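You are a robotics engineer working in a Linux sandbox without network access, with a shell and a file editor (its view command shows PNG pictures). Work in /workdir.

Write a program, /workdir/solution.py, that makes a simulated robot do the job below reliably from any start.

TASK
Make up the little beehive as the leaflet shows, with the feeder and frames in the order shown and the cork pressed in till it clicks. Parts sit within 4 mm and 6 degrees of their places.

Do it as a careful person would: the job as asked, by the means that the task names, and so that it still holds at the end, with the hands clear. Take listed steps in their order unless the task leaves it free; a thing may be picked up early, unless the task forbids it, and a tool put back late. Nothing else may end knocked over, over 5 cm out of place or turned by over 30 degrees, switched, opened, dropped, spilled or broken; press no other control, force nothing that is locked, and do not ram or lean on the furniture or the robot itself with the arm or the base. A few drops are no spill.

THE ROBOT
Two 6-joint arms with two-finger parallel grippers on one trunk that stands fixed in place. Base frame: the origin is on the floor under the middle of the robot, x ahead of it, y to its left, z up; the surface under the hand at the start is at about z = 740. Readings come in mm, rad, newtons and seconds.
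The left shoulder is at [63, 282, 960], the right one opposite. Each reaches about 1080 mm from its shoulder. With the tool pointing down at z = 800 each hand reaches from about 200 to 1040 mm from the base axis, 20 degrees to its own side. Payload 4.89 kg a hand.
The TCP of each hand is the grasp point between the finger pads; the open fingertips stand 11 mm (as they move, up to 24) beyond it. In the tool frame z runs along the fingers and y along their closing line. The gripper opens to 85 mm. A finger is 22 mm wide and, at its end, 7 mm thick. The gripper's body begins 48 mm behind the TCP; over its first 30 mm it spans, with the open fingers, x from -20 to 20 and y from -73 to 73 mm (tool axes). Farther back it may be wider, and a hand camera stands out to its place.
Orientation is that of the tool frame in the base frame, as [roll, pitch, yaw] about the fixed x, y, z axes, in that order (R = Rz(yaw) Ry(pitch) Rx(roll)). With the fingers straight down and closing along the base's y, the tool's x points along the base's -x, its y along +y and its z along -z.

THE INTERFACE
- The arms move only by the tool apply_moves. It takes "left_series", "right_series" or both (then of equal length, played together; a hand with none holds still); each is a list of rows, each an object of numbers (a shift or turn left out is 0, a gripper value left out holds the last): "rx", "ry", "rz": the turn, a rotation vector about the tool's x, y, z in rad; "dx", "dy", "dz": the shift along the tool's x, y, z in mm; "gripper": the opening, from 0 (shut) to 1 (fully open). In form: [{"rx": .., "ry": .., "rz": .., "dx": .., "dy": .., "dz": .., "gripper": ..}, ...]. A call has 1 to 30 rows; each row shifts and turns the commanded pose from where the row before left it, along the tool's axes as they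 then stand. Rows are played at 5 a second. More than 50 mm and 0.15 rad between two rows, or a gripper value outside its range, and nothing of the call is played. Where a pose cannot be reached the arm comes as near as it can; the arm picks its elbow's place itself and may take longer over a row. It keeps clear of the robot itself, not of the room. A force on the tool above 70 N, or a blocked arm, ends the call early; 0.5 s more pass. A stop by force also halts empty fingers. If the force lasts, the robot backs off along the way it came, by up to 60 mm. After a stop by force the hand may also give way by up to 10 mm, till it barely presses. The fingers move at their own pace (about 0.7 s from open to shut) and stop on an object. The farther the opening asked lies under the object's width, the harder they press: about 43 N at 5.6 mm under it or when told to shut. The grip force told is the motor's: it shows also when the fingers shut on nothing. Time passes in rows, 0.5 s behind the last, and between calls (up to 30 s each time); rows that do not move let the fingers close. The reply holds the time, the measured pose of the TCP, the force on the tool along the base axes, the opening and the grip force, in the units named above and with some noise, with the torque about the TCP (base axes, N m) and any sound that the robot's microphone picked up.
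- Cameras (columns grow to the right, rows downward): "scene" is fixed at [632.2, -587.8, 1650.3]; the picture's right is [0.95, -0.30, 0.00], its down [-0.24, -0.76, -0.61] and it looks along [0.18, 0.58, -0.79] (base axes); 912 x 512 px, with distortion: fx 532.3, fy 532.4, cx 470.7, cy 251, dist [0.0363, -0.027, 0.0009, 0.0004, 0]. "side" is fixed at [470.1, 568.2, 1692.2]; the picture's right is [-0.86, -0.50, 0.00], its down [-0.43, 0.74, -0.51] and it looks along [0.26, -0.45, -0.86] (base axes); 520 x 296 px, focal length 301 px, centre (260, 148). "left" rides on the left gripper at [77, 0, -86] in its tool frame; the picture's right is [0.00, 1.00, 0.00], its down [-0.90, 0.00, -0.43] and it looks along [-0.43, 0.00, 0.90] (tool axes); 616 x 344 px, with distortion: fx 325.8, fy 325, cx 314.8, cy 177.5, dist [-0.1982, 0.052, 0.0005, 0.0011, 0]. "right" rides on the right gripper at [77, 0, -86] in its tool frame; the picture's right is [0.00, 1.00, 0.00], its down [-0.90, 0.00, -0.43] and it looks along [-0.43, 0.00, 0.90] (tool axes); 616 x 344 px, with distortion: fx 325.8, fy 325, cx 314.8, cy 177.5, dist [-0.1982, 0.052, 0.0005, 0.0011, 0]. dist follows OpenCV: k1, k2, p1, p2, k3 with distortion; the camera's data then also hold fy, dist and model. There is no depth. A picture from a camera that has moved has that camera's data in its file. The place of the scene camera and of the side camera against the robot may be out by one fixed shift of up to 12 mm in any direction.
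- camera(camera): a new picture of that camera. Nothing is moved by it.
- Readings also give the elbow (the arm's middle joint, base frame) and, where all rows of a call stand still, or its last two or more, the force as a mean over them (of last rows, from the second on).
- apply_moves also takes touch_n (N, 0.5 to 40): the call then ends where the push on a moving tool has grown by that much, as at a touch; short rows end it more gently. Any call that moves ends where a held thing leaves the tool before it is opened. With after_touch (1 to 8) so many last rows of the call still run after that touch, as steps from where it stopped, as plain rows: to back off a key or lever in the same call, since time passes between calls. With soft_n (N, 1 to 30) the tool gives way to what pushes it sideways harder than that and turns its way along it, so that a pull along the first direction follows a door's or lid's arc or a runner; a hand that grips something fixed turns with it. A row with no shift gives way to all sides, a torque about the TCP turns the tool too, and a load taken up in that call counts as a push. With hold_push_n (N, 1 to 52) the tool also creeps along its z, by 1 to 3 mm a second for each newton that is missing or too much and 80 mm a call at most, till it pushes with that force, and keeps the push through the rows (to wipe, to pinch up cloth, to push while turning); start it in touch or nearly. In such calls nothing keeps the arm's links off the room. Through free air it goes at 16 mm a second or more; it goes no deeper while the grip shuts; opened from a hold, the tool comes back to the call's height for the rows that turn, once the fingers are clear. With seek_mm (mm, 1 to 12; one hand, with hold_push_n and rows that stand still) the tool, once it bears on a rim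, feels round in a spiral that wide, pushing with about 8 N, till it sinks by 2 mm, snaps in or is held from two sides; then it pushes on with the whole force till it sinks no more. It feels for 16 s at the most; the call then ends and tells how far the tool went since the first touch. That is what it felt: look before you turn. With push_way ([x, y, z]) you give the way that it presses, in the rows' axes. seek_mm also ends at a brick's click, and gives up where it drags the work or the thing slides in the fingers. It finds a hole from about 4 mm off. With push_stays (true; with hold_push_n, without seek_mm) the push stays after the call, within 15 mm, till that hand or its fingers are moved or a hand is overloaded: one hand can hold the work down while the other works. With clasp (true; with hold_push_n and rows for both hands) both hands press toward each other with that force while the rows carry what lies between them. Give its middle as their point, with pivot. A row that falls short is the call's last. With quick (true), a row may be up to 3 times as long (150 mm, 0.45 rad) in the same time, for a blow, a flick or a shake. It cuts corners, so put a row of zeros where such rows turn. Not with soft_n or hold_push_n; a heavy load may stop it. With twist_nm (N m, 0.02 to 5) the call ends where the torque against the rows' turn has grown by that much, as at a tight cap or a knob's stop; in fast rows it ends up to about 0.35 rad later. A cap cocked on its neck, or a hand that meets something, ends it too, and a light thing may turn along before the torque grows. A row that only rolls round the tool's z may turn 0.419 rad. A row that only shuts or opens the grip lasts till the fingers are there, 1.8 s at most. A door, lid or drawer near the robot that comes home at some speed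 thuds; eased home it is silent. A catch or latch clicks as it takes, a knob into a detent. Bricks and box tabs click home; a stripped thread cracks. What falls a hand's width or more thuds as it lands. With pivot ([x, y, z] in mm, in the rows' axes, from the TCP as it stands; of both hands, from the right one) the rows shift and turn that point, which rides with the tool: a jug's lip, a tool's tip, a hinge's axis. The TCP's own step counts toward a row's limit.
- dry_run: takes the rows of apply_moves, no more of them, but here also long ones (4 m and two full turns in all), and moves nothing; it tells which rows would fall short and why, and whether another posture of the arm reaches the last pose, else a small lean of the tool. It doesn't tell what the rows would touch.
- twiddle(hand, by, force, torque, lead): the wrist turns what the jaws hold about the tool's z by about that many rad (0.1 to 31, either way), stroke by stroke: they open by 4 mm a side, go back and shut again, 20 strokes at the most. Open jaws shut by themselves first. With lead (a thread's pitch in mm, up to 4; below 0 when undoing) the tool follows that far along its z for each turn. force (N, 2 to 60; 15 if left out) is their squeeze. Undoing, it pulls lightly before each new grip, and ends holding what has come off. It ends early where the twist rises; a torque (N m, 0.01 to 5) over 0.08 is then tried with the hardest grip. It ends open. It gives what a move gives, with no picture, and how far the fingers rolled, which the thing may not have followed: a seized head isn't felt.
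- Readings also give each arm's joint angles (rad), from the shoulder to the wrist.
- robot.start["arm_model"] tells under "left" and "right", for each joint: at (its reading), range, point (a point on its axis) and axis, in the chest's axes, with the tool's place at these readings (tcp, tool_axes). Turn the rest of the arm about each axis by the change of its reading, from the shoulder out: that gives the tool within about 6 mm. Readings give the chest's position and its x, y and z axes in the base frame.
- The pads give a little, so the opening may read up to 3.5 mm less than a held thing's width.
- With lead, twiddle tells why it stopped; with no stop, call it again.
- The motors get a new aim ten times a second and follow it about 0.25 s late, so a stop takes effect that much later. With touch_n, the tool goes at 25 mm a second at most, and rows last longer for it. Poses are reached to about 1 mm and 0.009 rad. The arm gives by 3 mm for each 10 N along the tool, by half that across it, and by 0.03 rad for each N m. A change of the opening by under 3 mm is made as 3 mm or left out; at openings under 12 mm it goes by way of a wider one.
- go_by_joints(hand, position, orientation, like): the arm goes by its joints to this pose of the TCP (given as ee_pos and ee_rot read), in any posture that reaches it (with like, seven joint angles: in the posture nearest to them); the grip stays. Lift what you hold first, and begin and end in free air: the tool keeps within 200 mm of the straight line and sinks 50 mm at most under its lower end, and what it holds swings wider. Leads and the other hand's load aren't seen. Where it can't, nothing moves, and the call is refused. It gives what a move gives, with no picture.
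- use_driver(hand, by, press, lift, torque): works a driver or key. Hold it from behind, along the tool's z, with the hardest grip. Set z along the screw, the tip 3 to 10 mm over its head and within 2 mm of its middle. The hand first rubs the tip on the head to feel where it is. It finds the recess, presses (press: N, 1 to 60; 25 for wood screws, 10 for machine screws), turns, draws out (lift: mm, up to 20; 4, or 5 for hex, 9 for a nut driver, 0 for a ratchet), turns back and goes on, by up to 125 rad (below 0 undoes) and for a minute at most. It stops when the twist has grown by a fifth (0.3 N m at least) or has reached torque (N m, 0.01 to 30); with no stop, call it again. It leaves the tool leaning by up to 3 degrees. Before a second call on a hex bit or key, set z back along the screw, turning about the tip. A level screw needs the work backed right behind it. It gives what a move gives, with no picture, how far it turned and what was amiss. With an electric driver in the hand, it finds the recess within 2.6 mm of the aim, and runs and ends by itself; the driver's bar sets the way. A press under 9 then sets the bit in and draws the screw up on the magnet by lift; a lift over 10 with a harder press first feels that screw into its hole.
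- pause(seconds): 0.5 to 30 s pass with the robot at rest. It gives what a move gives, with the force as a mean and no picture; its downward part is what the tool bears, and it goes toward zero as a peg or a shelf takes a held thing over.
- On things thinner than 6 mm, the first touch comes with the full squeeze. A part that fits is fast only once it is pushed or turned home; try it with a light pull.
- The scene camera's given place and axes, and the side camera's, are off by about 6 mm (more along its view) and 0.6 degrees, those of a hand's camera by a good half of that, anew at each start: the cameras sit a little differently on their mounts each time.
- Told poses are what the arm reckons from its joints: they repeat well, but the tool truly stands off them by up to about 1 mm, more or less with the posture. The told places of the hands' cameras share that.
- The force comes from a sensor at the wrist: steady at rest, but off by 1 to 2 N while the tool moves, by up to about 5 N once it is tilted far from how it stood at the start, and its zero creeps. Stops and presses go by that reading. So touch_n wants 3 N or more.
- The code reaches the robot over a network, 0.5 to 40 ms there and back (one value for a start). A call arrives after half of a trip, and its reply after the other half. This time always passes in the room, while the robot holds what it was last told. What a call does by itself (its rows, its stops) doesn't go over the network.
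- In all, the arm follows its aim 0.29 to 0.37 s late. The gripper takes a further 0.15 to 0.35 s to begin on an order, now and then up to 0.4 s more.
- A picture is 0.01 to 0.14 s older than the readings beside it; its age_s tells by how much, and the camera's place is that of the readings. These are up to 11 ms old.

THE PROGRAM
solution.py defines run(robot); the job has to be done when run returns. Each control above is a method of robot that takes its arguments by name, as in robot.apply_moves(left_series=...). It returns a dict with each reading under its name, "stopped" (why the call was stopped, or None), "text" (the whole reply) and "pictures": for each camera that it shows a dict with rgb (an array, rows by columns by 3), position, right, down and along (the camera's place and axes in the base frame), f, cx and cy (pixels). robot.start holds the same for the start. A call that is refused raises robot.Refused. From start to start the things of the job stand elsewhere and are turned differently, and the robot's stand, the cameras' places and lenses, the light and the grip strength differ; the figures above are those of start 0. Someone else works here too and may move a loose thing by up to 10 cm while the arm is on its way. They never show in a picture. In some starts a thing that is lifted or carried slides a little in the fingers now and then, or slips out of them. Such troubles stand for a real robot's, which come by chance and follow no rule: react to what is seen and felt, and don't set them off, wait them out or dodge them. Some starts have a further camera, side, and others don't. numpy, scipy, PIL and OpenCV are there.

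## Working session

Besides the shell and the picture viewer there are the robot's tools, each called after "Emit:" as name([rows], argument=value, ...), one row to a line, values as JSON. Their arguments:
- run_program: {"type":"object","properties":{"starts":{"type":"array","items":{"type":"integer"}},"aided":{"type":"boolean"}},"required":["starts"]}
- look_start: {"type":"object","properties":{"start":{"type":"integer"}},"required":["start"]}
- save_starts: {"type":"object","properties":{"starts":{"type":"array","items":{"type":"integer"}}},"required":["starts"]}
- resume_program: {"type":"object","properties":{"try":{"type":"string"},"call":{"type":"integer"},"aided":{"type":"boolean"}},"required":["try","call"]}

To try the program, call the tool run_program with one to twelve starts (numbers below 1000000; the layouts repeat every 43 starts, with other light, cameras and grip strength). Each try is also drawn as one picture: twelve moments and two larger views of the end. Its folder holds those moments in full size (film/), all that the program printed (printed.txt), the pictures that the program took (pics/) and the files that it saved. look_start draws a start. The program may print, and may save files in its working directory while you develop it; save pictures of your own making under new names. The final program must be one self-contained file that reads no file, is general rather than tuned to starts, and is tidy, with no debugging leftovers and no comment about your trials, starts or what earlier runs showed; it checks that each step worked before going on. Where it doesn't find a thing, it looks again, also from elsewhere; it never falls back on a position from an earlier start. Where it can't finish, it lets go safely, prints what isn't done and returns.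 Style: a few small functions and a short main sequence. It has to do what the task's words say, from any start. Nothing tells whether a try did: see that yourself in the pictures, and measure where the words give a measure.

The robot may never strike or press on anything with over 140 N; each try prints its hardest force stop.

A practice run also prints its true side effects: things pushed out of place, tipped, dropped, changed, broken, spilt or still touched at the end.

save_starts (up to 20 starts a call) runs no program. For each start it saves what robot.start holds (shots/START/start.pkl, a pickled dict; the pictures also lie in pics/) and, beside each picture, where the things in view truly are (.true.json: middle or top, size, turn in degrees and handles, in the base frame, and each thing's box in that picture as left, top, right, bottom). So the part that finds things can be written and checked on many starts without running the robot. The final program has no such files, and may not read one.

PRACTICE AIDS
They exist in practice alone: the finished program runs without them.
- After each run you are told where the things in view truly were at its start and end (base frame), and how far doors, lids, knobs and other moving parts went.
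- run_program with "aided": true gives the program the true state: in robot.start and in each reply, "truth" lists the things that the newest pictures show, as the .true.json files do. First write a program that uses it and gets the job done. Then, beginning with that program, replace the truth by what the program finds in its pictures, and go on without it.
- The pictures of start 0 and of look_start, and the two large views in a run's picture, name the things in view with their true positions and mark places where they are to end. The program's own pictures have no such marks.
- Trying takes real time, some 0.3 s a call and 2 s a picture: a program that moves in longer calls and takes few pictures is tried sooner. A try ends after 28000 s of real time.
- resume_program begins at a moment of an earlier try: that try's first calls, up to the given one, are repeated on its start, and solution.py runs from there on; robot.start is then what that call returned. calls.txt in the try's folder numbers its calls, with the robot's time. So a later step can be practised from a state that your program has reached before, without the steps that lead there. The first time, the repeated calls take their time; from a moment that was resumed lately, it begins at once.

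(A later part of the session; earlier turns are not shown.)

```bash
cd /workdir && cat src/e_see.py src/f_fit.py
```

```text
# ---------------------------------------------------------------- pictures

# Each colour as log red and log blue over green, how far these stray, and its range of log green.
COLOURS = {"pine": (0.18, -0.32, 0.05, 4.95, 6), "steel": (0.08, -0.12, 0.12, 4, 6), "red": (0.78, -0.26, 0.15, 4, 6),
           "green": (-0.33, -0.22, 0.12, 4, 6), "white": (0.05, -0.07, 0.06, 4.9, 6), "grey": (0.05, -0.07, 0.06, 4.6, 6),
           "brown": (0.32, -0.3, 0.07, 4.3, 4.9), "yellow": (0.15, -0.6, 0.08, 4.9, 6), "cork": (0.27, -0.38, 0.04, 4.85, 6),
           "brood": (0.25, -0.3, 0.1, 3.7, 4.4), "honey": (0.23, -0.62, 0.12, 4.6, 6)}


def tint(shades):
    return shades - shades[..., 1:2]


def likeness(shades, colour, doubt):
    """From 0 to 1: how much these log colours look like the named one."""
    red, blue, stray, dark, bright = COLOURS[colour]
    off = np.sum((tint(shades) - np.float32([red, 0, blue])) ** 2, -1) / (stray ** 2 + doubt ** 2)
    return np.exp(-0.5 * (off + ((shades[..., 1] - shades[..., 1].clip(dark, bright)) / 0.2) ** 2))


def clearness(contrast):
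    return np.clip((contrast - 0.05) / 0.15, 0, 1) * (0.6 + np.minimum(contrast, 0.4))


def sample(image, pixels):
    pixels = pixels.astype(np.float32)
    return cv2.remap(image, pixels[..., 0], pixels[..., 1], cv2.INTER_LINEAR, borderValue=0)


class Thing:
    """A part or an obstacle, and where it is believed to be. While it is held, hold is the tool's pose in its frame."""

    def __init__(self, name, shape, T=None):
        self.name, self.shape, self.pose = name, shape, T
        self.leeway, self.hold, self.failed, self.trued, self.shaded = LEVEL, None, [], False, False

    @property
    def middle(self):
        return apply(self.pose, self.shape.middle)

    @property
    def pivot(self):
        """The frame in which the thing's leeway is given: at its middle, or between the pads with z downward."""
        if self.hold is None:
            return pose(self.middle)
        pads = self.pose @ self.hold @ PADS
        return pads @ pose(ry=heading(-pads[2, 2::-2]))

    def nudge(self, x):
        self.pose = self.pivot @ twist(x) @ inv(self.pivot) @ self.pose

    def hides(self, eye, points):
        rays, to = unit(points - eye), self.middle - eye
        near = (to @ to - np.maximum(rays @ to, 0) ** 2) < self.shape.radius ** 2
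        if near.any():
            back = inv(self.pose)
            near[near] = self.shape.hides(apply(back, eye), apply(back, points[near]))
        return near


class Lens:
    """What has been learnt about a hand camera: its error on the mount and its colour cast."""

    def __init__(self, spread):
        self.mount, self.leeway, self.cast, self.doubt = np.eye(4), spread, np.zeros(3, np.float32), 0.07

    @property
    def learnt(self):
        return self.doubt < 0.07

    def nudge(self, x):
        self.mount = self.mount @ twist(x)


class View:
    """One picture of a hand camera, with the fingers masked out."""

    def __init__(self, picture, lens, tool, opening):
        self.lens, self.told = lens, np.eye(4)
        axes = np.array([picture["right"], picture["down"], picture["along"]]).T
        self.told[:3, :3], self.told[:3, 3] = Rotation.from_matrix(axes).as_matrix(), picture["position"]
        self.focal = np.array([picture["f"], picture.get("fy", picture["f"])])
        self.centre = np.array([picture["cx"], picture["cy"]]) - 0.5
        self.distortion = picture.get("dist", np.zeros(5))
        self.image = np.log(cv2.GaussianBlur(picture["rgb"].astype(np.float32), (0, 0), 0.6) + 25)
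        self.free = np.ones(self.image.shape[:2], np.float32)
        self.mask(apply(tool, solid) for solid in gripper(round(opening)).solids["black"][:6])

    @property
    def pose(self):
        return self.told @ self.lens.mount

    def project(self, points):
        q = apply(inv(self.pose), points)
        x, y = (q[..., i] / np.maximum(q[..., 2], 1) for i in (0, 1))
        k1, k2, p1, p2, k3 = self.distortion
        r = np.minimum(x * x + y * y, 3)
        bulge = 1 + r * (k1 + r * (k2 + r * k3))
        return self.centre + self.focal * np.stack([x * bulge + 2 * p1 * x * y + p2 * (r + 2 * x * x),
                                                    y * bulge + 2 * p2 * x * y + p1 * (r + 2 * y * y)], -1)

    def mask(self, solids):
        covered = np.zeros(self.free.shape, np.uint8)
        for solid in solids:
            cv2.fillConvexPoly(covered, cv2.convexHull(self.project(solid).astype(np.int32)), 1)
        self.free *= 1 - cv2.dilate(covered, np.ones((9, 9)))

    def loosened(self):
        """The same picture with a lens of its own, which can take up the arm's small error of pose."""
        view = copy(self)
        view.told, view.lens = self.pose, Lens(SWAY)
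        return view

    def shows(self, points, others):
        """The indices of the points that lie in the picture and behind none of the other things."""
        seen = np.flatnonzero(sample(self.free, self.project(points)[None])[0] > 0.99) if len(points) else []
        for other in others:
            if len(seen):
                seen = seen[~other.hides(self.pose[:3, 3], points[seen])]
        return seen

    def without(self, things):
        """The same picture with the edges of these things masked out."""
        bare, lines = copy(self), np.zeros_like(self.free)
        for thing in things:
            points = self.edges(thing, [other for other in things if other is not thing])[:, 0]
            columns, rows = self.project(apply(thing.pose, points)).round().astype(int).T
            lines[rows, columns] = 1
        bare.free = self.free * (1 - cv2.dilate(lines, np.ones((5, 5))))
        return bare

    def edges(self, thing, others):
        edges = thing.shape.seen_edges(apply(inv(thing.pose), self.pose[:3, 3]))
        return edges[self.shows(apply(thing.pose, edges[:, 0]), others)]

    def skin(self, thing, others):
        """The log colours that the picture has on the thing, and the colours due there."""
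        points, colours = thing.shape.seen_skin(apply(inv(thing.pose), self.pose[:3, 3]), thing.pose[2, :3])
        points = apply(thing.pose, points)
        seen = self.shows(points, others)
        if not len(seen):
            return np.zeros((0, 3)), colours[:0]
        return sample(self.image, self.project(points[seen])[None])[0] - self.lens.cast, colours[seen]


class Edges:
    """A thing's edge points in one view, with the picture's contrast along their normals."""

    def __init__(self, view, thing, others, reach):
        edges = view.edges(thing, others)
        self.view, self.thing, self.reach, self.count = view, thing, reach, len(edges)
        if not self.count:
            return
        points = apply(thing.pose, edges[:, 0])
        pixels = view.project(points)
        along = unit(view.project(apply(thing.pose, edges[:, 0] + edges[:, 1])) - pixels)
        normal = along[:, ::-1] * (1, -1)
        self.steps = np.arange(-reach - 1, reach + 1.1, 0.5)
        line = pixels[:, None] + normal[:, None] * self.steps[:, None]
        light = np.exp(sum(sample(view.image, line + k * along[:, None]) for k in (-1.5, 0, 1.5)) / 3)
        free, brightest = sample(view.free, line) > 0.99, cv2.dilate(light, np.ones((1, 11)))[:, 2:-2]
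        self.contrast = 1.2 * norm((light[:, 4:] - light[:, :-4]) / brightest, axis=2) * (free[:, 4:] & free[:, :-4])
        self.steps = self.steps[2:-2]
        pull = np.stack([np.sum(normal * (view.project(points + 0.1 * e) - pixels), 1) for e in np.eye(3)], 1) / 0.1
        self.by_thing = self.rates(thing.pivot, points, pull)
        self.by_mount = -self.rates(view.pose, points, pull)

    @staticmethod
    def rates(frame, points, pull):
        """How many pixels each edge point moves for a twist in the frame."""
        pull = pull @ frame[:3, :3]
        return np.c_[pull, np.cross(apply(inv(frame), points), pull)]

    def peaks(self):
        """How far off each point the likeliest edge lies, and how clear that edge is."""
        a, b, c = self.contrast[:, :-2], self.contrast[:, 1:-1], self.contrast[:, 2:]
        offsets = self.steps[1:-1] + 0.25 * np.clip((a - c) / (a - 2 * b + c - 1e-6), -1, 1)
        clear = clearness(b) * (b >= a) * (b > c) * (a * c > 0)
        best = np.arange(self.count), (clear * np.exp(-(offsets / self.reach) ** 2)).argmax(1)
        return offsets[best], clear[best]


# ---------------------------------------------------------------- fitting models to pictures

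def leeway(shift, height, tilt, turn):
    """How far a pose may be off, as the spread of a twist."""
    return np.r_[shift, shift, height, np.radians([tilt, tilt, turn])]


LEVEL = leeway(12, 0.02, 0.01, 6)
SNUG = leeway(2, 0.02, 0.01, 1)
LOOSE = leeway(10, 6, 5, 6)
FIXED = leeway(0.02, 0.02, 0.01, 0.01)
MOUNT = leeway(3, 4, 0.5, 0.5)
SWAY = leeway(1, 1, 0.1, 0.1)
FIRM = np.r_[0.15, 0.6, 0.05, np.radians([0.05, 0.05, 0.6])]
SLID = np.r_[0.3, 0.6, 4, np.radians([1.5, 4, 1.5])]
ASKEW = np.r_[3, 1.5, 4, np.radians([3, 6, 3])]


def edges_of(things, views, scene, reach):
    found = (Edges(view, thing, [other for other in scene if other is not thing], reach)
             for thing in things for view in views)
    return [edges for edges in found if edges.count]


def adjust(things, views, scene, reaches, lenses=()):
    """Moves the things, and the given cameras on their mounts, till the models' edges lie on the pictures'."""
    unknowns = [*things, *lenses]
    spread = np.concatenate([u.leeway for u in unknowns])
    moved = np.concatenate([np.zeros(6) for _ in things] + [untwist(lens.mount) for lens in lenses])
    for reach in reaches:
        rates, offsets, clear = [np.zeros((0, len(spread)))], [[]], [[]]
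        for edges in edges_of(things, views, scene, reach):
            rates.append(np.hstack([edges.by_thing * (u is edges.thing) + edges.by_mount * (u is edges.view.lens)
                                    for u in unknowns]))
            for column, values in zip((offsets, clear), edges.peaks()):
                column.append(values)
        rates, offsets, clear = map(np.concatenate, (rates, offsets, clear))
        step = np.zeros(len(spread))
        for _ in range(5):
            weighted = rates.T * clear / (1 + (3 * (offsets - rates @ step) / reach) ** 2)
            step = np.linalg.solve(weighted @ rates + np.diag(4 / spread ** 2), weighted @ offsets - 4 * moved / spread ** 2)
        moved += step
        for unknown, x in zip(unknowns, step.reshape(-1, 6)):
            unknown.nudge(x)


def align(thing, anchor, views, scene):
    """Corrects the thing's pose by how it lies to the anchor within each picture."""
    views, thing.leeway, anchor.leeway = [view.loosened() for view in views], SNUG, FIXED
    adjust([thing, anchor], views, scene, (4, 3, 2), [view.lens for view in views])
    thing.leeway = anchor.leeway = LEVEL


def lock_on(thing, views, scene, reach=14):
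    """Moves the thing, within its leeway, to where most of its edges meet edges of the pictures."""
    found = edges_of([thing], views, scene, reach)
    if not found:
        return
    every = sum(edges.count for edges in found) // 700 + 1
    rates = np.vstack([edges.by_thing for edges in found])[::every]
    clear = clearness(np.vstack([edges.contrast for edges in found])[::every])
    clear = np.pad(np.maximum(clear - clear.mean(1, keepdims=True), 0), ((0, 0), (1, 1)))
    best, chance = np.zeros((1, 6)), np.random.default_rng(0)
    for share in (1, 0.5, 0.3, 0.15, 0.08):
        trials = np.vstack([best, best[chance.integers(len(best), size=1200)]
                            + share * thing.leeway * chance.normal(size=(1200, 6))])
        cells = (2 * (rates @ trials.T + reach) + 1.5).clip(0, clear.shape[1] - 1).astype(int)
        scores = np.take_along_axis(clear, cells, 1).mean(0) - 0.002 * np.sum((trials / thing.leeway) ** 2, 1)
        best = trials[np.argsort(-scores)[:int(8 + 40 * share)]]
    thing.nudge(best[0])


def agreement(thing, views, scene):
    """From 0 to 1: how well the pictures bear out the thing's edges and colours; and how many edge points they bear out.

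    The colours of a held or a shaded thing tell nothing.
    """
    hits, likes = [np.zeros(8)], [np.zeros(2)]
    for edges in edges_of([thing], views, scene, 3):
        offsets, clear = edges.peaks()
        hits.append(clear * np.exp(-(offsets / 1.3) ** 2))
        shades, colours = edges.view.skin(thing, [other for other in scene if other is not thing])
        likes += [likeness(shades[colours == c], c, edges.view.lens.doubt) for c in set(colours)]
    like = 1 if thing.hold is not None else 0.7 if thing.shaded else np.concatenate(likes).mean()
    return np.sqrt(np.concatenate(hits).mean() * like), np.concatenate(hits).sum()


class Maps:
    """The pictures laid onto level planes: how edges run there and which colours show."""
    CELL = 4.0

    def __init__(self, views, low, high):
        self.views, self.layers = views, {}
        self.grid = np.mgrid[low[0]:high[0]:self.CELL, low[1]:high[1]:self.CELL].transpose(1, 2, 0)

    def layer(self, height, colour):
        if (height, colour) not in self.layers:
            total, weight = 0, 0.3
            for view in self.views:
                pixels = view.project(np.dstack([self.grid, np.full(self.grid.shape[:2], height)]))
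                shades = cv2.GaussianBlur(sample(view.image, pixels), (3, 3), 0.6) - view.lens.cast
                seen = cv2.erode(np.floor(sample(view.free, pixels)), np.ones((5, 5)))
                dx, dy = np.gradient(shades, axis=(0, 1))
                run = np.stack([dx * dx - dy * dy, 2 * dx * dy]).sum(3) / (np.sum(dx * dx + dy * dy, 2) + 0.02)
                total = total + seen * np.stack([*run, likeness(shades, colour, view.lens.doubt)])
                weight = weight + seen
            self.layers[height, colour] = [cv2.GaussianBlur(m, (3, 3), 0.7) for m in total / weight]
        return self.layers[height, colour]

    def search(self, shape, stance, turns, count):
        """The likeliest poses of a shape that stands so, but anywhere and turned by any of these."""
        eye = apply(inv(stance), 1e4 * UP)
        edges, (skin, colours) = shape.seen_edges(eye), shape.seen_skin(eye, stance[2, :3])
        lit = list(colours[skin @ stance[2, :3] > (skin @ stance[2, :3]).max() - 100])
        colour = max(set(lit), key=lit.count)
        points, runs = apply(stance, edges[:, 0]), edges[:, 1] @ stance[:3, :3].T
        levels = np.where(abs(runs[:, 2]) < 0.1, points[:, 2].round(), np.nan)
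        heights = sorted(set(levels[levels > 0]), key=lambda h: -np.sum(levels == h))[:3]
        pick = np.flatnonzero(np.isin(levels, heights))
        pick = pick[::len(pick) // 70 + 1]
        skin = apply(stance, skin[colours == colour][::len(skin) // 30 + 1])
        pad, size = int(2 * shape.radius / self.CELL), self.grid.shape[:2]
        layers = {h: np.pad(self.layer(h, colour), ((0, 0), (pad, pad), (pad, pad))) for h in heights}

        def shifted_layer(point):
            i, j = (point[:2] / self.CELL).round().astype(int) + pad
            return layers[min(heights, key=lambda h: abs(h - point[2]))][:, i:i + size[0], j:j + size[1]]

        peaks = []
        for turn in turns:
            R = pose(rz=turn)
            across = 2 * np.radians(turn + 90) + 2 * np.arctan2(runs[pick, 1], runs[pick, 0])
            lined = sum(cv2.addWeighted(m[0], np.cos(a), m[1], np.sin(a), 0)
                        for m, a in zip(map(shifted_layer, apply(R, points[pick])), across)) / len(pick)
            score = lined * sum(shifted_layer(p)[2] for p in apply(R, skin)) / len(skin)
            cells = np.argwhere((score == cv2.dilate(score, np.ones((7, 7)))) & (score > 0.3 * score.max()))
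            peaks += [(score[i, j], *self.grid[i, j], turn) for i, j in cells]
        best = []
        for peak in sorted(peaks, reverse=True):
            if len(best) < count and all(np.abs(np.subtract(peak, b)[1:]).max() > 14 for b in best):
                best.append(peak)
        return [pose((x, y, 0), rz=turn) @ stance for _, x, y, turn in best]


@lru_cache(maxsize=None)
def stances(shape):
    """The poses in which a shape rests on the table's origin: upright, on each of its four sides, and upside down."""
    planes = ConvexHull(shape.corners - shape.middle).equations
    sides = [planes[np.argmax(planes[:, axis] * sign / -planes[:, 3]), :3] for axis in (0, 1) for sign in (1, -1)]
    turned = [T @ pose(-shape.middle) for T in (np.eye(4), *(swing(side, -UP) for side in sides), pose(rx=180))]
    return [shifted(T, (TABLE - lowest(shape, T)) * UP) for T in turned]


def lowest(shape, T):
    return apply(T, shape.corners)[:, 2].min()


def gap(shape, T, things):
    """About how far a shape at this pose keeps from the things."""
    least = 30.0
    for thing in things:
        if norm(apply(T, shape.middle) - thing.middle) < shape.radius + thing.shape.radius + least:
            relative = inv(thing.pose) @ T
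            least = thing.shape.nearest(apply(relative, shape.points), least)
            least = shape.nearest(apply(inv(relative), thing.shape.points), least)
    return least


def best_fit(thing, guesses, views, others, spread, reach=14):
    """Fits the thing from each guess, with this leeway. Gives the best agreement and its pose."""
    best, most, trial = (0, None), 0, copy(thing)
    trial.leeway = spread
    for trial.pose in guesses:
        lock_on(trial, views, others, reach)
        adjust([trial], views, others, (min(reach // 3, 8), 3))
        score, support = agreement(trial, views, others)
        if score * support ** 0.2 > most and min(gap(trial.shape, trial.pose, others), lowest(trial.shape, trial.pose) - TABLE) > -4:
            best, most = (score, trial.pose), score * support ** 0.2
    return best


def likelier(plain, other, margin=0.06):
    """Of two fits the plain one, unless the other is clearly better."""
    return other if other[0] > plain[0] + margin else plain


def resting_fit(thing, guesses, views, others, reach=14):
    """The best fit at a guess's height and tilt, unless a part clearly lies otherwise."""
    level = best_fit(thing, guesses, views, others, LEVEL, reach)
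    if thing.shape not in GRASPS or level[0] > 0.8 or not all(view.lens.learnt for view in views):
        return level
    return likelier(level, best_fit(thing, guesses + [level[1]] * (level[1] is not None), views, others, LOOSE, reach))


def turned(shape, T, turn):
    """The pose after a turn about the shape's middle, in the base axes."""
    middle = pose(apply(T, shape.middle))
    return middle @ turn @ inv(middle) @ T


def lookalikes(shape, T):
    """The pose, and the others at its place in which the shape has much the same outline."""
    if shape is CORK:
        tilts = [pose(), pose(rx=180), *(pose(ry=tilt, rz=turn) for tilt in (68, 90) for turn in range(0, 360, 30))]
        return [T, *(shifted(R @ pose(-shape.middle), apply(T, shape.middle)) for R in tilts)]
    return [T @ pose(shape.middle, rx=turn) @ pose(-shape.middle) for turn in range(0, 360, 90 if shape is BAR else 180)]


def levelled(shape, T):
    """The pose set true into the nearest stance, and onto the table if it is about that low."""
    up = max((stance[2, :3] for stance in stances(shape)), key=lambda up: up @ T[2, :3])
    T = turned(shape, T, swing(T[:3, :3] @ up, UP))
    height = lowest(shape, T) - TABLE
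    return shifted(T, -height * UP) if height < 5 else T


def stance_fit(part, views, others):
    """Fits a part anew, also as all that it could be mistaken for: in a true stance, unless it clearly lies crooked."""
    guesses = lookalikes(part.shape, part.pose)
    crooked = best_fit(part, guesses, views, others, LOOSE)
    guesses += lookalikes(part.shape, crooked[1]) if crooked[0] else []
    return likelier(best_fit(part, [levelled(part.shape, T) for T in guesses], views, others, LEVEL), crooked)
```

```bash
cd /workdir && cat src/f_space.py src/g_plan.py
```

```text
# ---------------------------------------------------------------- finding a part that has fallen

class Space:
    """The pictures laid into space: how unexplained edges run through each cell, and which of a shape's colours show there."""
    PAIRS = np.array([(0, 0), (1, 1), (2, 2), (0, 1), (0, 2), (1, 2)]).T

    def __init__(self, shape, views, things, low, high):
        self.shape, self.low, self.colours, self.cell = shape, low, list(shape.solids), min(6, shape.radius / 5)
        grid = np.stack(np.meshgrid(*map(partial(np.arange, step=self.cell), low, high), indexing="ij"), -1)
        self.size, self.cells, coarse = np.array(grid.shape[:3]), grid.reshape(-1, 3), grid[1::3, 1::3, 1::3]
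        total, weight = np.zeros((len(self.cells), 6 + len(self.colours)), np.float32), np.full((len(self.cells), 1), 1.5)
        for view in views:
            seen = np.zeros(coarse.shape[:3], bool)
            for sheet, points in zip(seen, coarse):
                sheet.flat[view.shows(points.reshape(-1, 3), things)] = True
            seen = np.flatnonzero(seen[np.ix_(*(np.minimum(np.arange(n) // 3, n // 3 - 1) for n in self.size))])
            total[seen] += self.traits(view.without(things), self.cells[seen])
            weight[seen] += 1
        self.runs, self.likes = np.float32(total[:, :6] / weight), np.exp((total[:, 6:] - 1.8) / weight)
        taken = np.pad(np.zeros(self.size - 2, bool), 1, constant_values=True).ravel()
        for thing in things:
            near = np.flatnonzero(norm(self.cells - thing.middle, axis=1) < thing.shape.radius)
            for some in np.array_split(near, len(near) // 20000 + 1):
                taken[some] |= thing.shape.distance(apply(inv(thing.pose), self.cells[some])) < 1
        self.runs[taken], self.likes[taken] = 0, -4

    def traits(self, view, cells):
        """What one view says of the cells: a quadratic form that is high along an edge, and each colour's log likeness."""
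        dy, dx = np.gradient(cv2.GaussianBlur(view.image, (0, 0), 0.8), axis=(0, 1))
        xx, yy, xy = (cv2.GaussianBlur(np.sum(a * b, 2), (0, 0), 1.5) for a, b in ((dx, dx), (dy, dy), (dx, dy)))
        scale = cv2.erode(view.free, np.ones((3, 3))) / (xx + yy + 0.005)
        likes = [likeness(view.image - view.lens.cast, colour, view.lens.doubt + 0.03) for colour in self.colours]
        maps = np.dstack([(yy - xx) * scale, -2 * xy * scale, *(np.log(cv2.blur(like, (5, 5)) + 0.03) for like in likes)])
        columns, rows = view.project(cells).round().astype(int).clip(0, np.array(maps.shape[1::-1]) - 1).T
        values, q, (i, j) = maps[rows, columns], apply(inv(view.pose), cells), self.PAIRS
        u, v = (unit(view.pose[:3, k] - view.pose[:3, 2] * q[:, [k]] / q[:, [2]]) for k in (0, 1))
        return np.c_[values[:, [0]] * (u[:, i] * u[:, j] - v[:, i] * v[:, j])
                     + values[:, [1]] * (u[:, i] * v[:, j] + v[:, i] * u[:, j]), values[:, 2:]]

    def scores(self, turns, middles):
        """How well the shape's edges and colours are borne out at each of many poses."""
        def cells(points):
            places = (points - self.shape.middle) @ turns.transpose(0, 2, 1) + middles[:, None]
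            index = ((places - self.low) / self.cell + 0.5).astype(int).clip(0, self.size - 1)
            return index @ (self.size[1] * self.size[2], self.size[2], 1)

        shape, (i, j) = self.shape, self.PAIRS
        edges, every = shape.edges[::len(shape.edges) // 70 + 1], len(shape.skin) // 30 + 1
        runs = np.float32(edges[:, 1] @ turns.transpose(0, 2, 1))
        lined = np.einsum("npk,npk,k->n", self.runs[cells(edges[:, 0])], runs[..., i] * runs[..., j], np.float32(1 + (i != j)))
        under = shape.skin[::every, 0] - 3 * shape.skin[::every, 1]
        return lined.clip(0) * self.likes[cells(under), [self.colours.index(c) for c in shape.colours[::every]]].mean(1)

    def guesses(self, chance):
        """Many poses that each lay some edge of the shape along an edge in space."""
        def frames(runs):
            across = unit(np.cross(runs, chance.normal(size=runs.shape)))
            return np.stack([runs, across, np.cross(runs, across)], -1)

        like = self.likes.max(1).clip(0)
        top = np.argsort(-norm(self.runs, axis=1) * like)[:40000]
        strengths, runs = np.linalg.eigh(self.runs[top][:, [[0, 3, 4], [3, 1, 5], [4, 5, 2]]])
        odds = (strengths[:, 2] * like[top]) ** 2 + 1e-12
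        for _ in range(20):
            k, edges = chance.choice(len(top), 10000, p=odds / odds.sum()), chance.choice(self.shape.edges, 10000)
            turns = frames(runs[k, :, 2] * chance.choice((-1, 1), (len(k), 1))) @ frames(edges[:, 1]).transpose(0, 2, 1)
            middles = self.cells[top[k]] - np.einsum("nij,nj->ni", turns, edges[:, 0] - self.shape.middle)
            yield turns, middles, self.scores(turns, middles)

    def search(self, count):
        """The likeliest poses of the shape, however it is turned."""
        chance = np.random.default_rng(0)
        turns, middles, scores = map(np.concatenate, zip(*self.guesses(chance)))
        for keep, spread in ((3000, 10), (2000, 8), (1200, 6), (800, 4), (500, 3)):
            best = np.argsort(-scores)
            kinds = np.c_[middles / 30, 3 * abs(turns[:, 2]), turns[:, 2, 2]].round()[best]
            best = best[np.sort(np.unique(kinds, axis=0, return_index=True)[1])[:keep]]
            turns, middles, scores = turns[best], middles[best], scores[best]
            for _ in range(20):
                steps = spread * chance.normal(size=(2, len(best), 3)) * chance.random((2, len(best), 1))
                trial = Rotation.from_rotvec(1.3 * steps[0] / self.shape.radius).as_matrix() @ turns, middles + steps[1]
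                tried = self.scores(*trial)
                up = tried > scores
                turns[up], middles[up], scores[up] = trial[0][up], trial[1][up], tried[up]
        found = []
        for k in np.argsort(-scores):
            T = pose(middles[k])
            T[:3, :3] = turns[k]
            if len(found) < count and all(norm(U[:3, 3] - T[:3, 3]) > 40 or U[:3, 2] @ T[:3, 2] < 0.85 for U in found):
                found.append(T)
        return [T @ pose(-self.shape.middle) for T in found]


# ---------------------------------------------------------------- grasps

class Grasp:
    """A pinch on a part. hold is the tool's pose in the part's frame; a rough one only serves to move it aside."""

    def __init__(self, hold, width, play, cost, rough):
        self.hold, self.width, self.cost, self.rough = hold, width, cost, rough
        self.openings = width + 2 * play, width + play + 2, width + 4

    def at(self, hold):
        """The same pinch after the part has shifted in the fingers."""
        moved = copy(self)
        moved.hold, moved.openings = hold, list(self.openings)
        return moved


def pinches(point, axes, width, play, shifts, leans, rolls=(0,), cost=0, rough=False):
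    """Pinches whose fingertips reach down to the point. axes is the tool's turn; shifts along its x have costs."""
    for flip, (shift, dearer), lean, roll in product((0, 180), shifts.items(), leans, rolls):
        back = 11 * abs(np.sin(np.radians(lean))) + (width / 2 + 8) * abs(np.sin(np.radians(roll)))
        hold = (shifted(axes, point) @ pose(rz=flip) @ pose((shift + lean / 14, 0, -back), rx=roll) @ pose(ry=lean)
                @ pose((0, 0, -fingertip(width))))
        yield Grasp(hold, width + round(abs(roll) / 6), play, cost + dearer + (lean / 20) ** 2 + abs(roll) / 3,
                    rough or roll != 0)


def both_ways(*angles):
    return [0, *angles, *(-a for a in angles)]


def rim_pinches(middle, axes, half, width, depth, cost):
    """Rough pinches on the four edges of a plate, whose half sizes are given along the x and z of axes."""
    for turn in range(0, 360, 90):
        (along, out), side = half[::-1] if turn % 180 else half, axes @ pose(ry=turn)
        shifts = {0: 0, along - 20: 1, 20 - along: 1}
        yield from pinches(middle + (depth - out) * side[:3, 2], side, width, 7, shifts, both_ways(15, 30, 45),
                           cost=cost, rough=True)


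def round_pinches(height, width, leans, **more):
    return [g for turn in range(0, 180, 15)
            for g in pinches((0, 0, height), pose(rz=turn) @ DOWN, width, 9, {0: 0}, leans, **more)]


def cork_pinches():
    """Across the head from above or from any side, and from end to end."""
    found = round_pinches(14.5, 32, both_ways(12, 24))
    for lean, depth in product(range(-165, 181, 15), (9, 4)):
        sides = [(pose(rz=turn) @ DOWN, 32, abs(lean) / 15) for turn in range(0, 180, 15)] + [(pose(rx=90), 26, 6)]
        for axes, width, cost in sides:
            axes = axes @ pose(ry=lean)
            found += pinches(CORK.middle + depth * axes[:3, 2], axes, width, 9, {0: 0}, [0], cost=min(cost, 6) + 4 / depth, rough=True)
    return found


def bar_pinches():
    """From above; and from the other three sides, by which the bar can be turned over its end."""
    found = [*pinches((0, 0, 2.5), DOWN, 14, 8, {40: 0, 62: 1, 0: 3, -40: 3, -62: 4, 84: 4, -84: 5},
                      both_ways(8, 16, 24, 36, 48), both_ways(12, 20, 26))]
    for turn, width in ((90, 16), (180, 14), (270, 16)):
        side = pose(rx=turn) @ DOWN
        found += pinches(BAR.middle + 5 * side[:3, 2], side, width, 8, {40: 0, -40: 0, 70: 1, -70: 1},
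                         both_ways(16, 32, 48), both_ways(14, 24), cost=2, rough=True)
    return found


def frame_pinches():
    """By the top bar or another edge; where the frame lies flat, by a lug or through the feeder's window."""
    across, bar = pose(rz=90) @ DOWN, np.array([0, 0, -5])
    found = [*pinches((0, 0, -11), across, 20, 7, {14: 0, 0: 1, -14: 2, 34: 3, -34: 4}, both_ways(10, 20, 30, 40)),
             *rim_pinches((0, 0, -48), across, (60, 48), 20, 18, 5)]
    for roll in both_ways(16, 24, 32, 40, 48)[1:]:
        slant = across @ pose(rx=roll)
        found += pinches(bar + 9 * slant[:3, 2], slant, 22, 7, {0: 0, 30: 1, -30: 1}, both_ways(15, 30),
                         cost=4 + abs(roll) / 6, rough=True)
    for side in (1, -1):
        flat = pose(ry=-90 * side) @ pose(rz=90)
        found += pinches(bar + (-7.5 * side, 0, 0), flat, 10, 9, {73: 0, -73: 0}, both_ways(12, 24, 36),
                         both_ways(10, 20), rough=True)
        found += pinches(bar + (4 * side, 0, 0), flat, 10, 4, {0: 2, 30: 3, -30: 3}, [0], rough=True)
        found += pinches((5 * side, 0, -60.2), flat, 68, 4, {0: 2, 30: 3, -30: 3}, both_ways(10, 20), rough=True)
    return found


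def wall_pinches(x, y, z, width):
    """Rough pinches on the rims of four walls, which stand so far from the middle and span these heights."""
    return [g for turn, out, along in ((0, y, x), (90, x, y), (180, y, x), (270, x, y))
            for g in rim_pinches(apply(pose(rz=turn), (0, out, np.mean(z))), pose(rz=turn), (along - 20, np.ptp(z) / 2), width, 28, 4)]


GRASPS = {
    BAR: bar_pinches(),
    BODY: [*(g for y in (75, -75) for g in pinches((0, y, 83), DOWN, 14, 10, {0: 0}, both_ways(10, 20, 30))),
           *wall_pinches(110, 75, (0, 115), 14)],
    CROWN: [*round_pinches(8, 44, both_ways(12, 24)), *round_pinches(8, 44, (36, -36, 48, -48), rough=True),
            *rim_pinches((0, 0, 10), pose(rx=90), (117, 82), 20, 24, 4)],
    CORK: cork_pinches(),
    ROOF: [*pinches((0, 0, 67), DOWN, 18, 9, {0: 0}, both_ways(10, 20, 30)),
           *pinches((0, 0, 67), DOWN, 18, 9, {0: 0, 30: 3, -30: 3}, both_ways(15, 30, 45), cost=2, rough=True),
           *wall_pinches(125, 90.5, (0, 34), 6)],
    **dict.fromkeys(FRAMES, frame_pinches())}


@lru_cache(maxsize=None)
def openings(shape, grasp):
    """Those openings of a grasp at which the fingers stand clear of the part itself."""
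    itself = [Thing("", shape, np.eye(4))]
    return [w for w in grasp.openings if gap(gripper(w), grasp.hold, itself) > 0.8]


@lru_cache(maxsize=None)
def grasps_for(shape, stance):
    """The grasps with which a shape can be set on the table in the stance of this number, the handiest first."""
    T = stances(shape)[stance]
    return [g for g in sorted(GRASPS[shape], key=lambda g: g.cost) if apply(T @ g.hold, (0, 0, -267))[2] > TABLE + 56
            and lowest(gripper(g.width + 4), T @ g.hold) > TABLE + 0.5 and openings(shape, g)]


# ---------------------------------------------------------------- room and routes

BACK = pose((0, 0, -34))


def room(hand, T, opening, things):
    """How far the gripper and the arm keep from the table and the things; negative also out of reach."""
    shape = gripper(round(opening))
    if lowest(shape, T) < TABLE or not (posture := Posture(hand, T)).fine:
        return -1
    links = [thing.shape.nearest(apply(inv(thing.pose), posture.links), 90) for thing in things]
    least = min(min([posture.links[:, 2].min() - TABLE, *links]) - 55, lowest(shape, T) - TABLE)
    return min(least, gap(shape, T, things)) if least > 0 else least


def headway(shape, T, things):
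    """The straight move, upward if that can be, which brings a shape clear from this pose; None if it is pinned."""
    def clear(way):
        for far in range(8, 170, 8):
            space = gap(shape, shifted(T, far * way), things)
            if space < least:
                return None
            if far > 160 or far > 20 and space > 14 and all(
                    gap(shape, shifted(T, far * way + rise * UP), things) > 4 for rise in range(20, 170, 20)):
                return far * way

    own = [axis * np.sign(axis[2]) for axis in T[:3, :3].T if 0.3 < abs(axis[2]) < 0.99]
    slanted = [apply(pose(ry=slant, rz=turn), UP) for slant in (25, 50, 80) for turn in range(0, 360, 45)]
    least = min(-2.5, max(-5, gap(shape, T, things) - 0.5))
    return next((lift for way in (UP, *own, *slanted) if (lift := clear(way)) is not None), None)


class Site:
    """A pose where a part is to be taken or left, among the other things."""

    def __init__(self, shape, T, others):
        self.shape, self.pose, self.others, self.costs = shape, T, others, {}

    @cached_property
    def lift(self):
        return headway(self.shape, self.pose, self.others)

    def opening(self, hand, grasp):
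        """The opening with which the hand best comes here or leaves, and the room that it then has."""
        T = self.pose @ grasp.hold
        widths = openings(self.shape, grasp) if isinstance(grasp.openings, tuple) else grasp.openings
        options = [(w, min(room(hand, U, w, self.others) for U in (T, T @ BACK))) for w in widths]
        return max(options, key=lambda option: min(option[1], 2) + 0.01 * option[0], default=(0, -1))

    def cost(self, hand, grasp):
        """How awkward the grasp is here; infinite if there is no reach or no room for it."""
        if (hand, grasp) not in self.costs:
            T, cost = self.pose @ grasp.hold, np.inf
            if room(hand, T, grasp.width, self.others) > 0 and self.lift is not None:
                top, space = shifted(T, self.lift), self.opening(hand, grasp)[1]
                if space > 0 and min(room(hand, U, grasp.width, self.others) for U in (top, (T + top) / 2)) > 1:
                    cost = 4 / (space + 1) + 12 / Posture(hand, top).spare + Posture(hand, T).strain
            self.costs[hand, grasp] = cost
        return self.costs[hand, grasp]


def outline(shape, T):
    return cv2.convexHull(apply(T, shape.corners)[:, :2].astype(np.float32))[:, 0]


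def work_area(things):
    """The outline of the table that the parts take up, and of a strip at either side."""
    corners = np.vstack([outline(thing.shape, thing.pose) for thing in things if thing.shape is not LEAFLET])
    return cv2.convexHull(np.float32([*(corners + (0, 120)), *(corners - (0, 120))]))[:, 0]


def spare_sites(shape, stance, area, things):
    """Free places within the area of the table, the roomy ones near the robot first."""
    low = area.min(0) - 200
    free = np.zeros((np.ptp(area, axis=0)[::-1].astype(int) + 400) // 4, np.uint8)
    for corners, value in [(area, 1), *((outline(thing.shape, thing.pose), 0) for thing in things)]:
        cv2.fillConvexPoly(free, ((corners - low) / 4).round().astype(np.int32), value)
    space = 4 * cv2.distanceTransform(free, cv2.DIST_L2, 3).T
    spots = np.mgrid[50:len(space) - 50:6, 50:len(space.T) - 50:6].reshape(2, -1).T
    places = []
    for turn in range(0, 360, 15):
        cells = spots[:, None] + (apply(pose(rz=turn) @ stance, shape.points[::4])[:, :2] / 4).round().astype(int)
        for (x, y), least in zip(low + 4 * spots, space[cells[..., 0], cells[..., 1]].min(1)):
            if least > 14:
                places.append((x + abs(y) / 2 - 4 * min(least, 50), pose((x, y, 0), rz=turn) @ stance))
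    return [Site(shape, T, things) for _, T in sorted(places, key=lambda place: place[0])]


def climb(hand, T, height, inward):
    """Poses from T up by the height, drawn toward the shoulder by so much and as far as the reach demands."""
    poses, way, drawn = [T], unit((arm_base(hand) - T[:3, 3]) * (1, 1, 0)), 0
    for rise in np.linspace(0, height, 5)[1:] if height > 1 else ():
        while drawn < 250 and Posture(hand, shifted(T, rise * UP + drawn * way)).spare < 10:
            drawn += 8
        poses.append(shifted(T, rise * UP + drawn * way))
    return poses[::1 if drawn else 4] + [shifted(poses[-1], inward * way)] * (inward > 0)


def skyline(things):
    """A function that tells how high the table and the things on it reach, near each of some points."""
    def cells(points):
        return tuple((points[:, :2] / 4 + (0, 300)).clip(0, 599).astype(int).T)

    tops, points = np.full((600, 600), TABLE), np.vstack([apply(thing.pose, thing.shape.points) for thing in things])
    np.maximum.at(tops, cells(points), points[:, 2])
    tops = cv2.dilate(tops, cv2.getStructuringElement(cv2.MORPH_ELLIPSE, (13, 13)))
    return lambda points: tops[cells(points)]


def route(hand, A, B, opening, things, load=None, above=0):
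    """The stops on a clear way from A to above B, and those from there down to B.

    An empty hand passes over all parts. A load goes only as high as it must, so that it cannot fall far.
    """
    hanging = np.vstack([gripper(round(opening)).points, *([apply(inv(load.hold), load.shape.points)] if load else [])])
    ceiling = TABLE if load else max(apply(t.pose, t.shape.corners)[:, 2].max() for t in things if t.shape is not LEAFLET)
    tops = skyline([thing for thing in things if thing.shape is not LEAFLET])

    def need(T):
        points = apply(T, hanging)
        return T[2, 3] + 25 + np.max(np.maximum(tops(points), ceiling) - points[:, 2])

    def space(T):
        return min(room(hand, T, opening, things), gap(load.shape, T @ inv(load.hold), things) if load else 30)

    tightest = min(space(A), space(B)) - 0.8
    for least, (extra, inward) in product((4, 0.5), sorted(product((0, 40, 100, 180), (0, 50, 120, 220)), key=sum)):
        ends = [climb(hand, T, 0, inward)[-1] for T in (A, B)]
        line = [ends[0], *through(hand, ends, 20, load)]
        needs, rows = np.array([need(T) for T in line]) + extra, np.arange(len(line))
        first = np.maximum.accumulate(needs.clip(A[2, 3]))
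        last = np.maximum.accumulate(needs.clip(B[2, 3] + above)[::-1])[::-1]
        k = np.argmin(first * rows + last * rows[::-1]) if load else None
        heights = (first[k], last[k]) if load else (max(needs), max(*needs, B[2, 3] + above))
        stair = [shifted(line[k], (h - line[k][2, 3]) * UP) for h in heights] if load else []
        up, down = (climb(hand, T, h - T[2, 3], inward) for T, h in zip((A, B), heights))
        if all(Posture(hand, T).spare > 0 and space(T) > min(least, tightest)
               for T in through(hand, up + stair + down[::-1], 24, load)):
            return up[1:] + stair + down[-1:], down[-2::-1]
    return None


# ---------------------------------------------------------------- choosing the next move

class Job(NamedTuple):
    """One pick and place, or one drag. targets() gives the sites that would do; a final job ends in the hive."""
    part: Thing
    hand: str
    grasp: Grasp
    source: Site
    targets: Callable
    final: bool
    cost: float

    def has_way(self):
        """Whether the hand can get to the part, and with it to one of the first targets."""
        load, start = copy(self.part), self.source.pose @ self.grasp.hold
        load.pose, load.hold, others = self.source.pose, self.grasp.hold, self.source.others
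        return route(self.hand, rest_pose(self.hand), start @ BACK, self.grasp.openings[0], [*others, load]) and any(
            route(self.hand, shifted(start, self.source.lift), shifted(site.pose, site.lift) @ load.hold, self.grasp.width, others, load)
            for site in islice(self.targets(), 4))


def cheapest(jobs):
    return min(filter(None, jobs), key=lambda job: job.cost, default=None)


def presses(part):
    """Ways to bear on the part's upper side with the shut fingertips, near its middle first."""
    points, normals = part.shape.skin.transpose(1, 0, 2)
    points = apply(part.pose, points[normals @ part.pose[2, :3] > 0.7])
    spots = points[np.argsort(norm((points - part.middle)[:, :2], axis=1))][:72:8]
    for lean, spot, bearing, yaw in product((0, 20, 35, 50), spots, range(0, 360, 45), range(0, 360, 90)):
        T = tool_pose(spot, bearing + yaw, apply(pose(ry=-lean, rz=bearing), -UP)) @ pose((0, 0, -fingertip(0)))
        yield Grasp(inv(part.pose) @ shifted(T, (spot[2] + 4 - lowest(gripper(0), T)) * UP), 0, 0, lean / 20, True)


class Planner:
    """The ways of one part among the other things, toward one of its goals."""

    def __init__(self, part, things, area, goals=()):
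        self.part, self.others, self.area = part, [thing for thing in things if thing is not part], area
        self.source, self.goals = self.site(part.pose), [self.site(T) for T in goals]
        self.spares, self.leads_on = lru_cache(None)(self.spares), lru_cache(None)(self.leads_on)

    def site(self, T, *more):
        return Site(self.part.shape, T, [*self.others, *more])

    def spares(self, stance):
        return spare_sites(self.part.shape, stances(self.part.shape)[stance], self.area, self.others)[:1500]

    def picks(self, source, grasps):
        """The ways to take the part at the source, as (cost, hand, grasp), in the order of the grasps."""
        ways = ((grasp.cost + source.cost(hand, grasp) + 3 * self.part.failed.count((hand, grasp)), hand, grasp)
                for grasp in grasps for hand in SIDE)
        return (way for way in ways if way[0] < np.inf)

    def handiness(self, source, stance=0):
        """The cost of the handiest way to take the part at the source, if it is to be set down in this stance."""
        return min((way[0] for way in islice(self.picks(source, grasps_for(self.part.shape, stance)), 12)), default=np.inf)

    def direct(self, source):
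        """The handiest job that takes the part straight to a goal."""
        best, grasps = None, [g for g in grasps_for(self.part.shape, 0) if not g.rough]
        for cost, hand, grasp in self.picks(source, grasps) if upright(source.pose) else ():
            if best and grasp.cost > best.cost - 1:
                break
            order = sorted(self.goals, key=lambda goal: goal.cost(hand, grasp))
            if (cost := cost + order[0].cost(hand, grasp)) < np.inf:
                best = cheapest([best, Job(self.part, hand, grasp, source, order.copy, True, cost)])
        return best

    def aside(self, source, stance, helps=None):
        """A job that sets the part in this stance on a spare place that helps; by default, one that leads on."""
        helps = lru_cache(None)(helps or partial(self.leads_on, stance=stance))
        ways = islice(self.picks(source, grasps_for(self.part.shape, stance)), 30)
        for cost, hand, grasp in sorted(ways, key=lambda way: way[0])[:8]:
            def targets(hand=hand, grasp=grasp):
                return filter(helps, islice((site for site in self.spares(stance) if site.cost(hand, grasp) < 3), 0, 150, 5))
            job = Job(self.part, hand, grasp, source, targets, False, cost + 4 + 8 * bool(stance))
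            if next(targets(), None) and job.has_way():
                return job
        return None

    def leads_on(self, spare, stance):
        """Whether from this spare place there is an easy way to a goal, or to a stance that is nearer to upright."""
        jobs = (self.aside(spare, better) for better in range(1 if stance < 3 else 3)) if stance else [self.direct(spare)]
        return any(job and job.cost < (22 if stance else 8) for job in jobs)

    def drag(self):
        """A job that slides the part over the table to where it can be taken."""
        shape, start = self.part.shape, self.part.pose
        least, slides = min(2, gap(shape, start, self.others) - 1), []
        for far, turn in product((40, 80, 130, 190), range(0, 360, 30)) if lowest(shape, start) < TABLE + 3 else ():
            sites = [self.site(shifted(start, apply(pose(rz=turn), (d, 0, 0)))) for d in np.linspace(8, far, far // 15)]
            inside = cv2.pointPolygonTest(self.area, apply(sites[-1].pose, shape.middle)[:2].tolist(), True) > 30
            if inside and all(gap(shape, site.pose, self.others) > least for site in sites):
                slides += [sites] * any(self.handiness(sites[-1], stance) < 12 for stance in range(3))
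        for cost, hand, grasp in islice(self.picks(self.source, presses(self.part) if slides else ()), 200):
            for sites in slides:
                if all(room(hand, site.pose @ grasp.hold, 0, self.others) > 3 for site in sites):
                    return Job(self.part, hand, grasp, self.source, sites[-1:].copy, False, cost + 24)
        return None

    def best(self):
        """The part's way to a goal; else to a place and a stance from which that way is shorter."""
        if all(goal.lift is None for goal in self.goals):
            return None
        job = self.direct(self.source)
        for stance in range(1 if upright(self.part.pose) else 5):
            if not job or job.cost > (20 if stance else 9):
                job = cheapest([job, self.aside(self.source, stance)])
        return job if job and job.cost < 28 else cheapest([job, self.drag()])


def next_job(part, goals, things, loose, area):
    """The part's own job, unless that is much easier once another part has been moved out of its way."""
    job = Planner(part, things, area, goals).best()
    near = sorted(loose, key=lambda other: min(norm(other.middle - T[:3, 3]) for T in (part.pose, goals[0])) - other.shape.radius)
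    for other in [other for other in near if other is not part][:4] if not job or job.cost > 22 else ():
        planner = Planner(part, [thing for thing in things if thing is not other], area, goals)
        freed = planner.best()
        if freed and (not job or freed.cost < job.cost - 8):
            def away(spare):
                moved, way = Thing("", other.shape, spare.pose), (freed.hand, freed.grasp)
                return all(planner.site(site.pose, moved).cost(*way) < site.cost(*way) + 1
                           for site in (freed.source, next(iter(freed.targets()))))
            mover = Planner(other, things, area)
            for stance in range(1 if upright(other.pose) else 5):
                if clearing := mover.aside(mover.source, stance, away):
                    return clearing
    return job


def early_job(bulk, things, loose, area):
    """A job that fetches a small part while that is still easy, if the bulk of the grown hive would hem it in."""
    for planner in (Planner(part, things, area) for part in loose if part.shape in (CORK, FEEDER)):
        def later(site):
            return planner.handiness(planner.site(site.pose, bulk))
        if later(planner.source) > planner.handiness(planner.source) + 4:
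            if job := planner.aside(planner.source, 0, lambda spare: later(spare) < 3):
                return job
    return None
```

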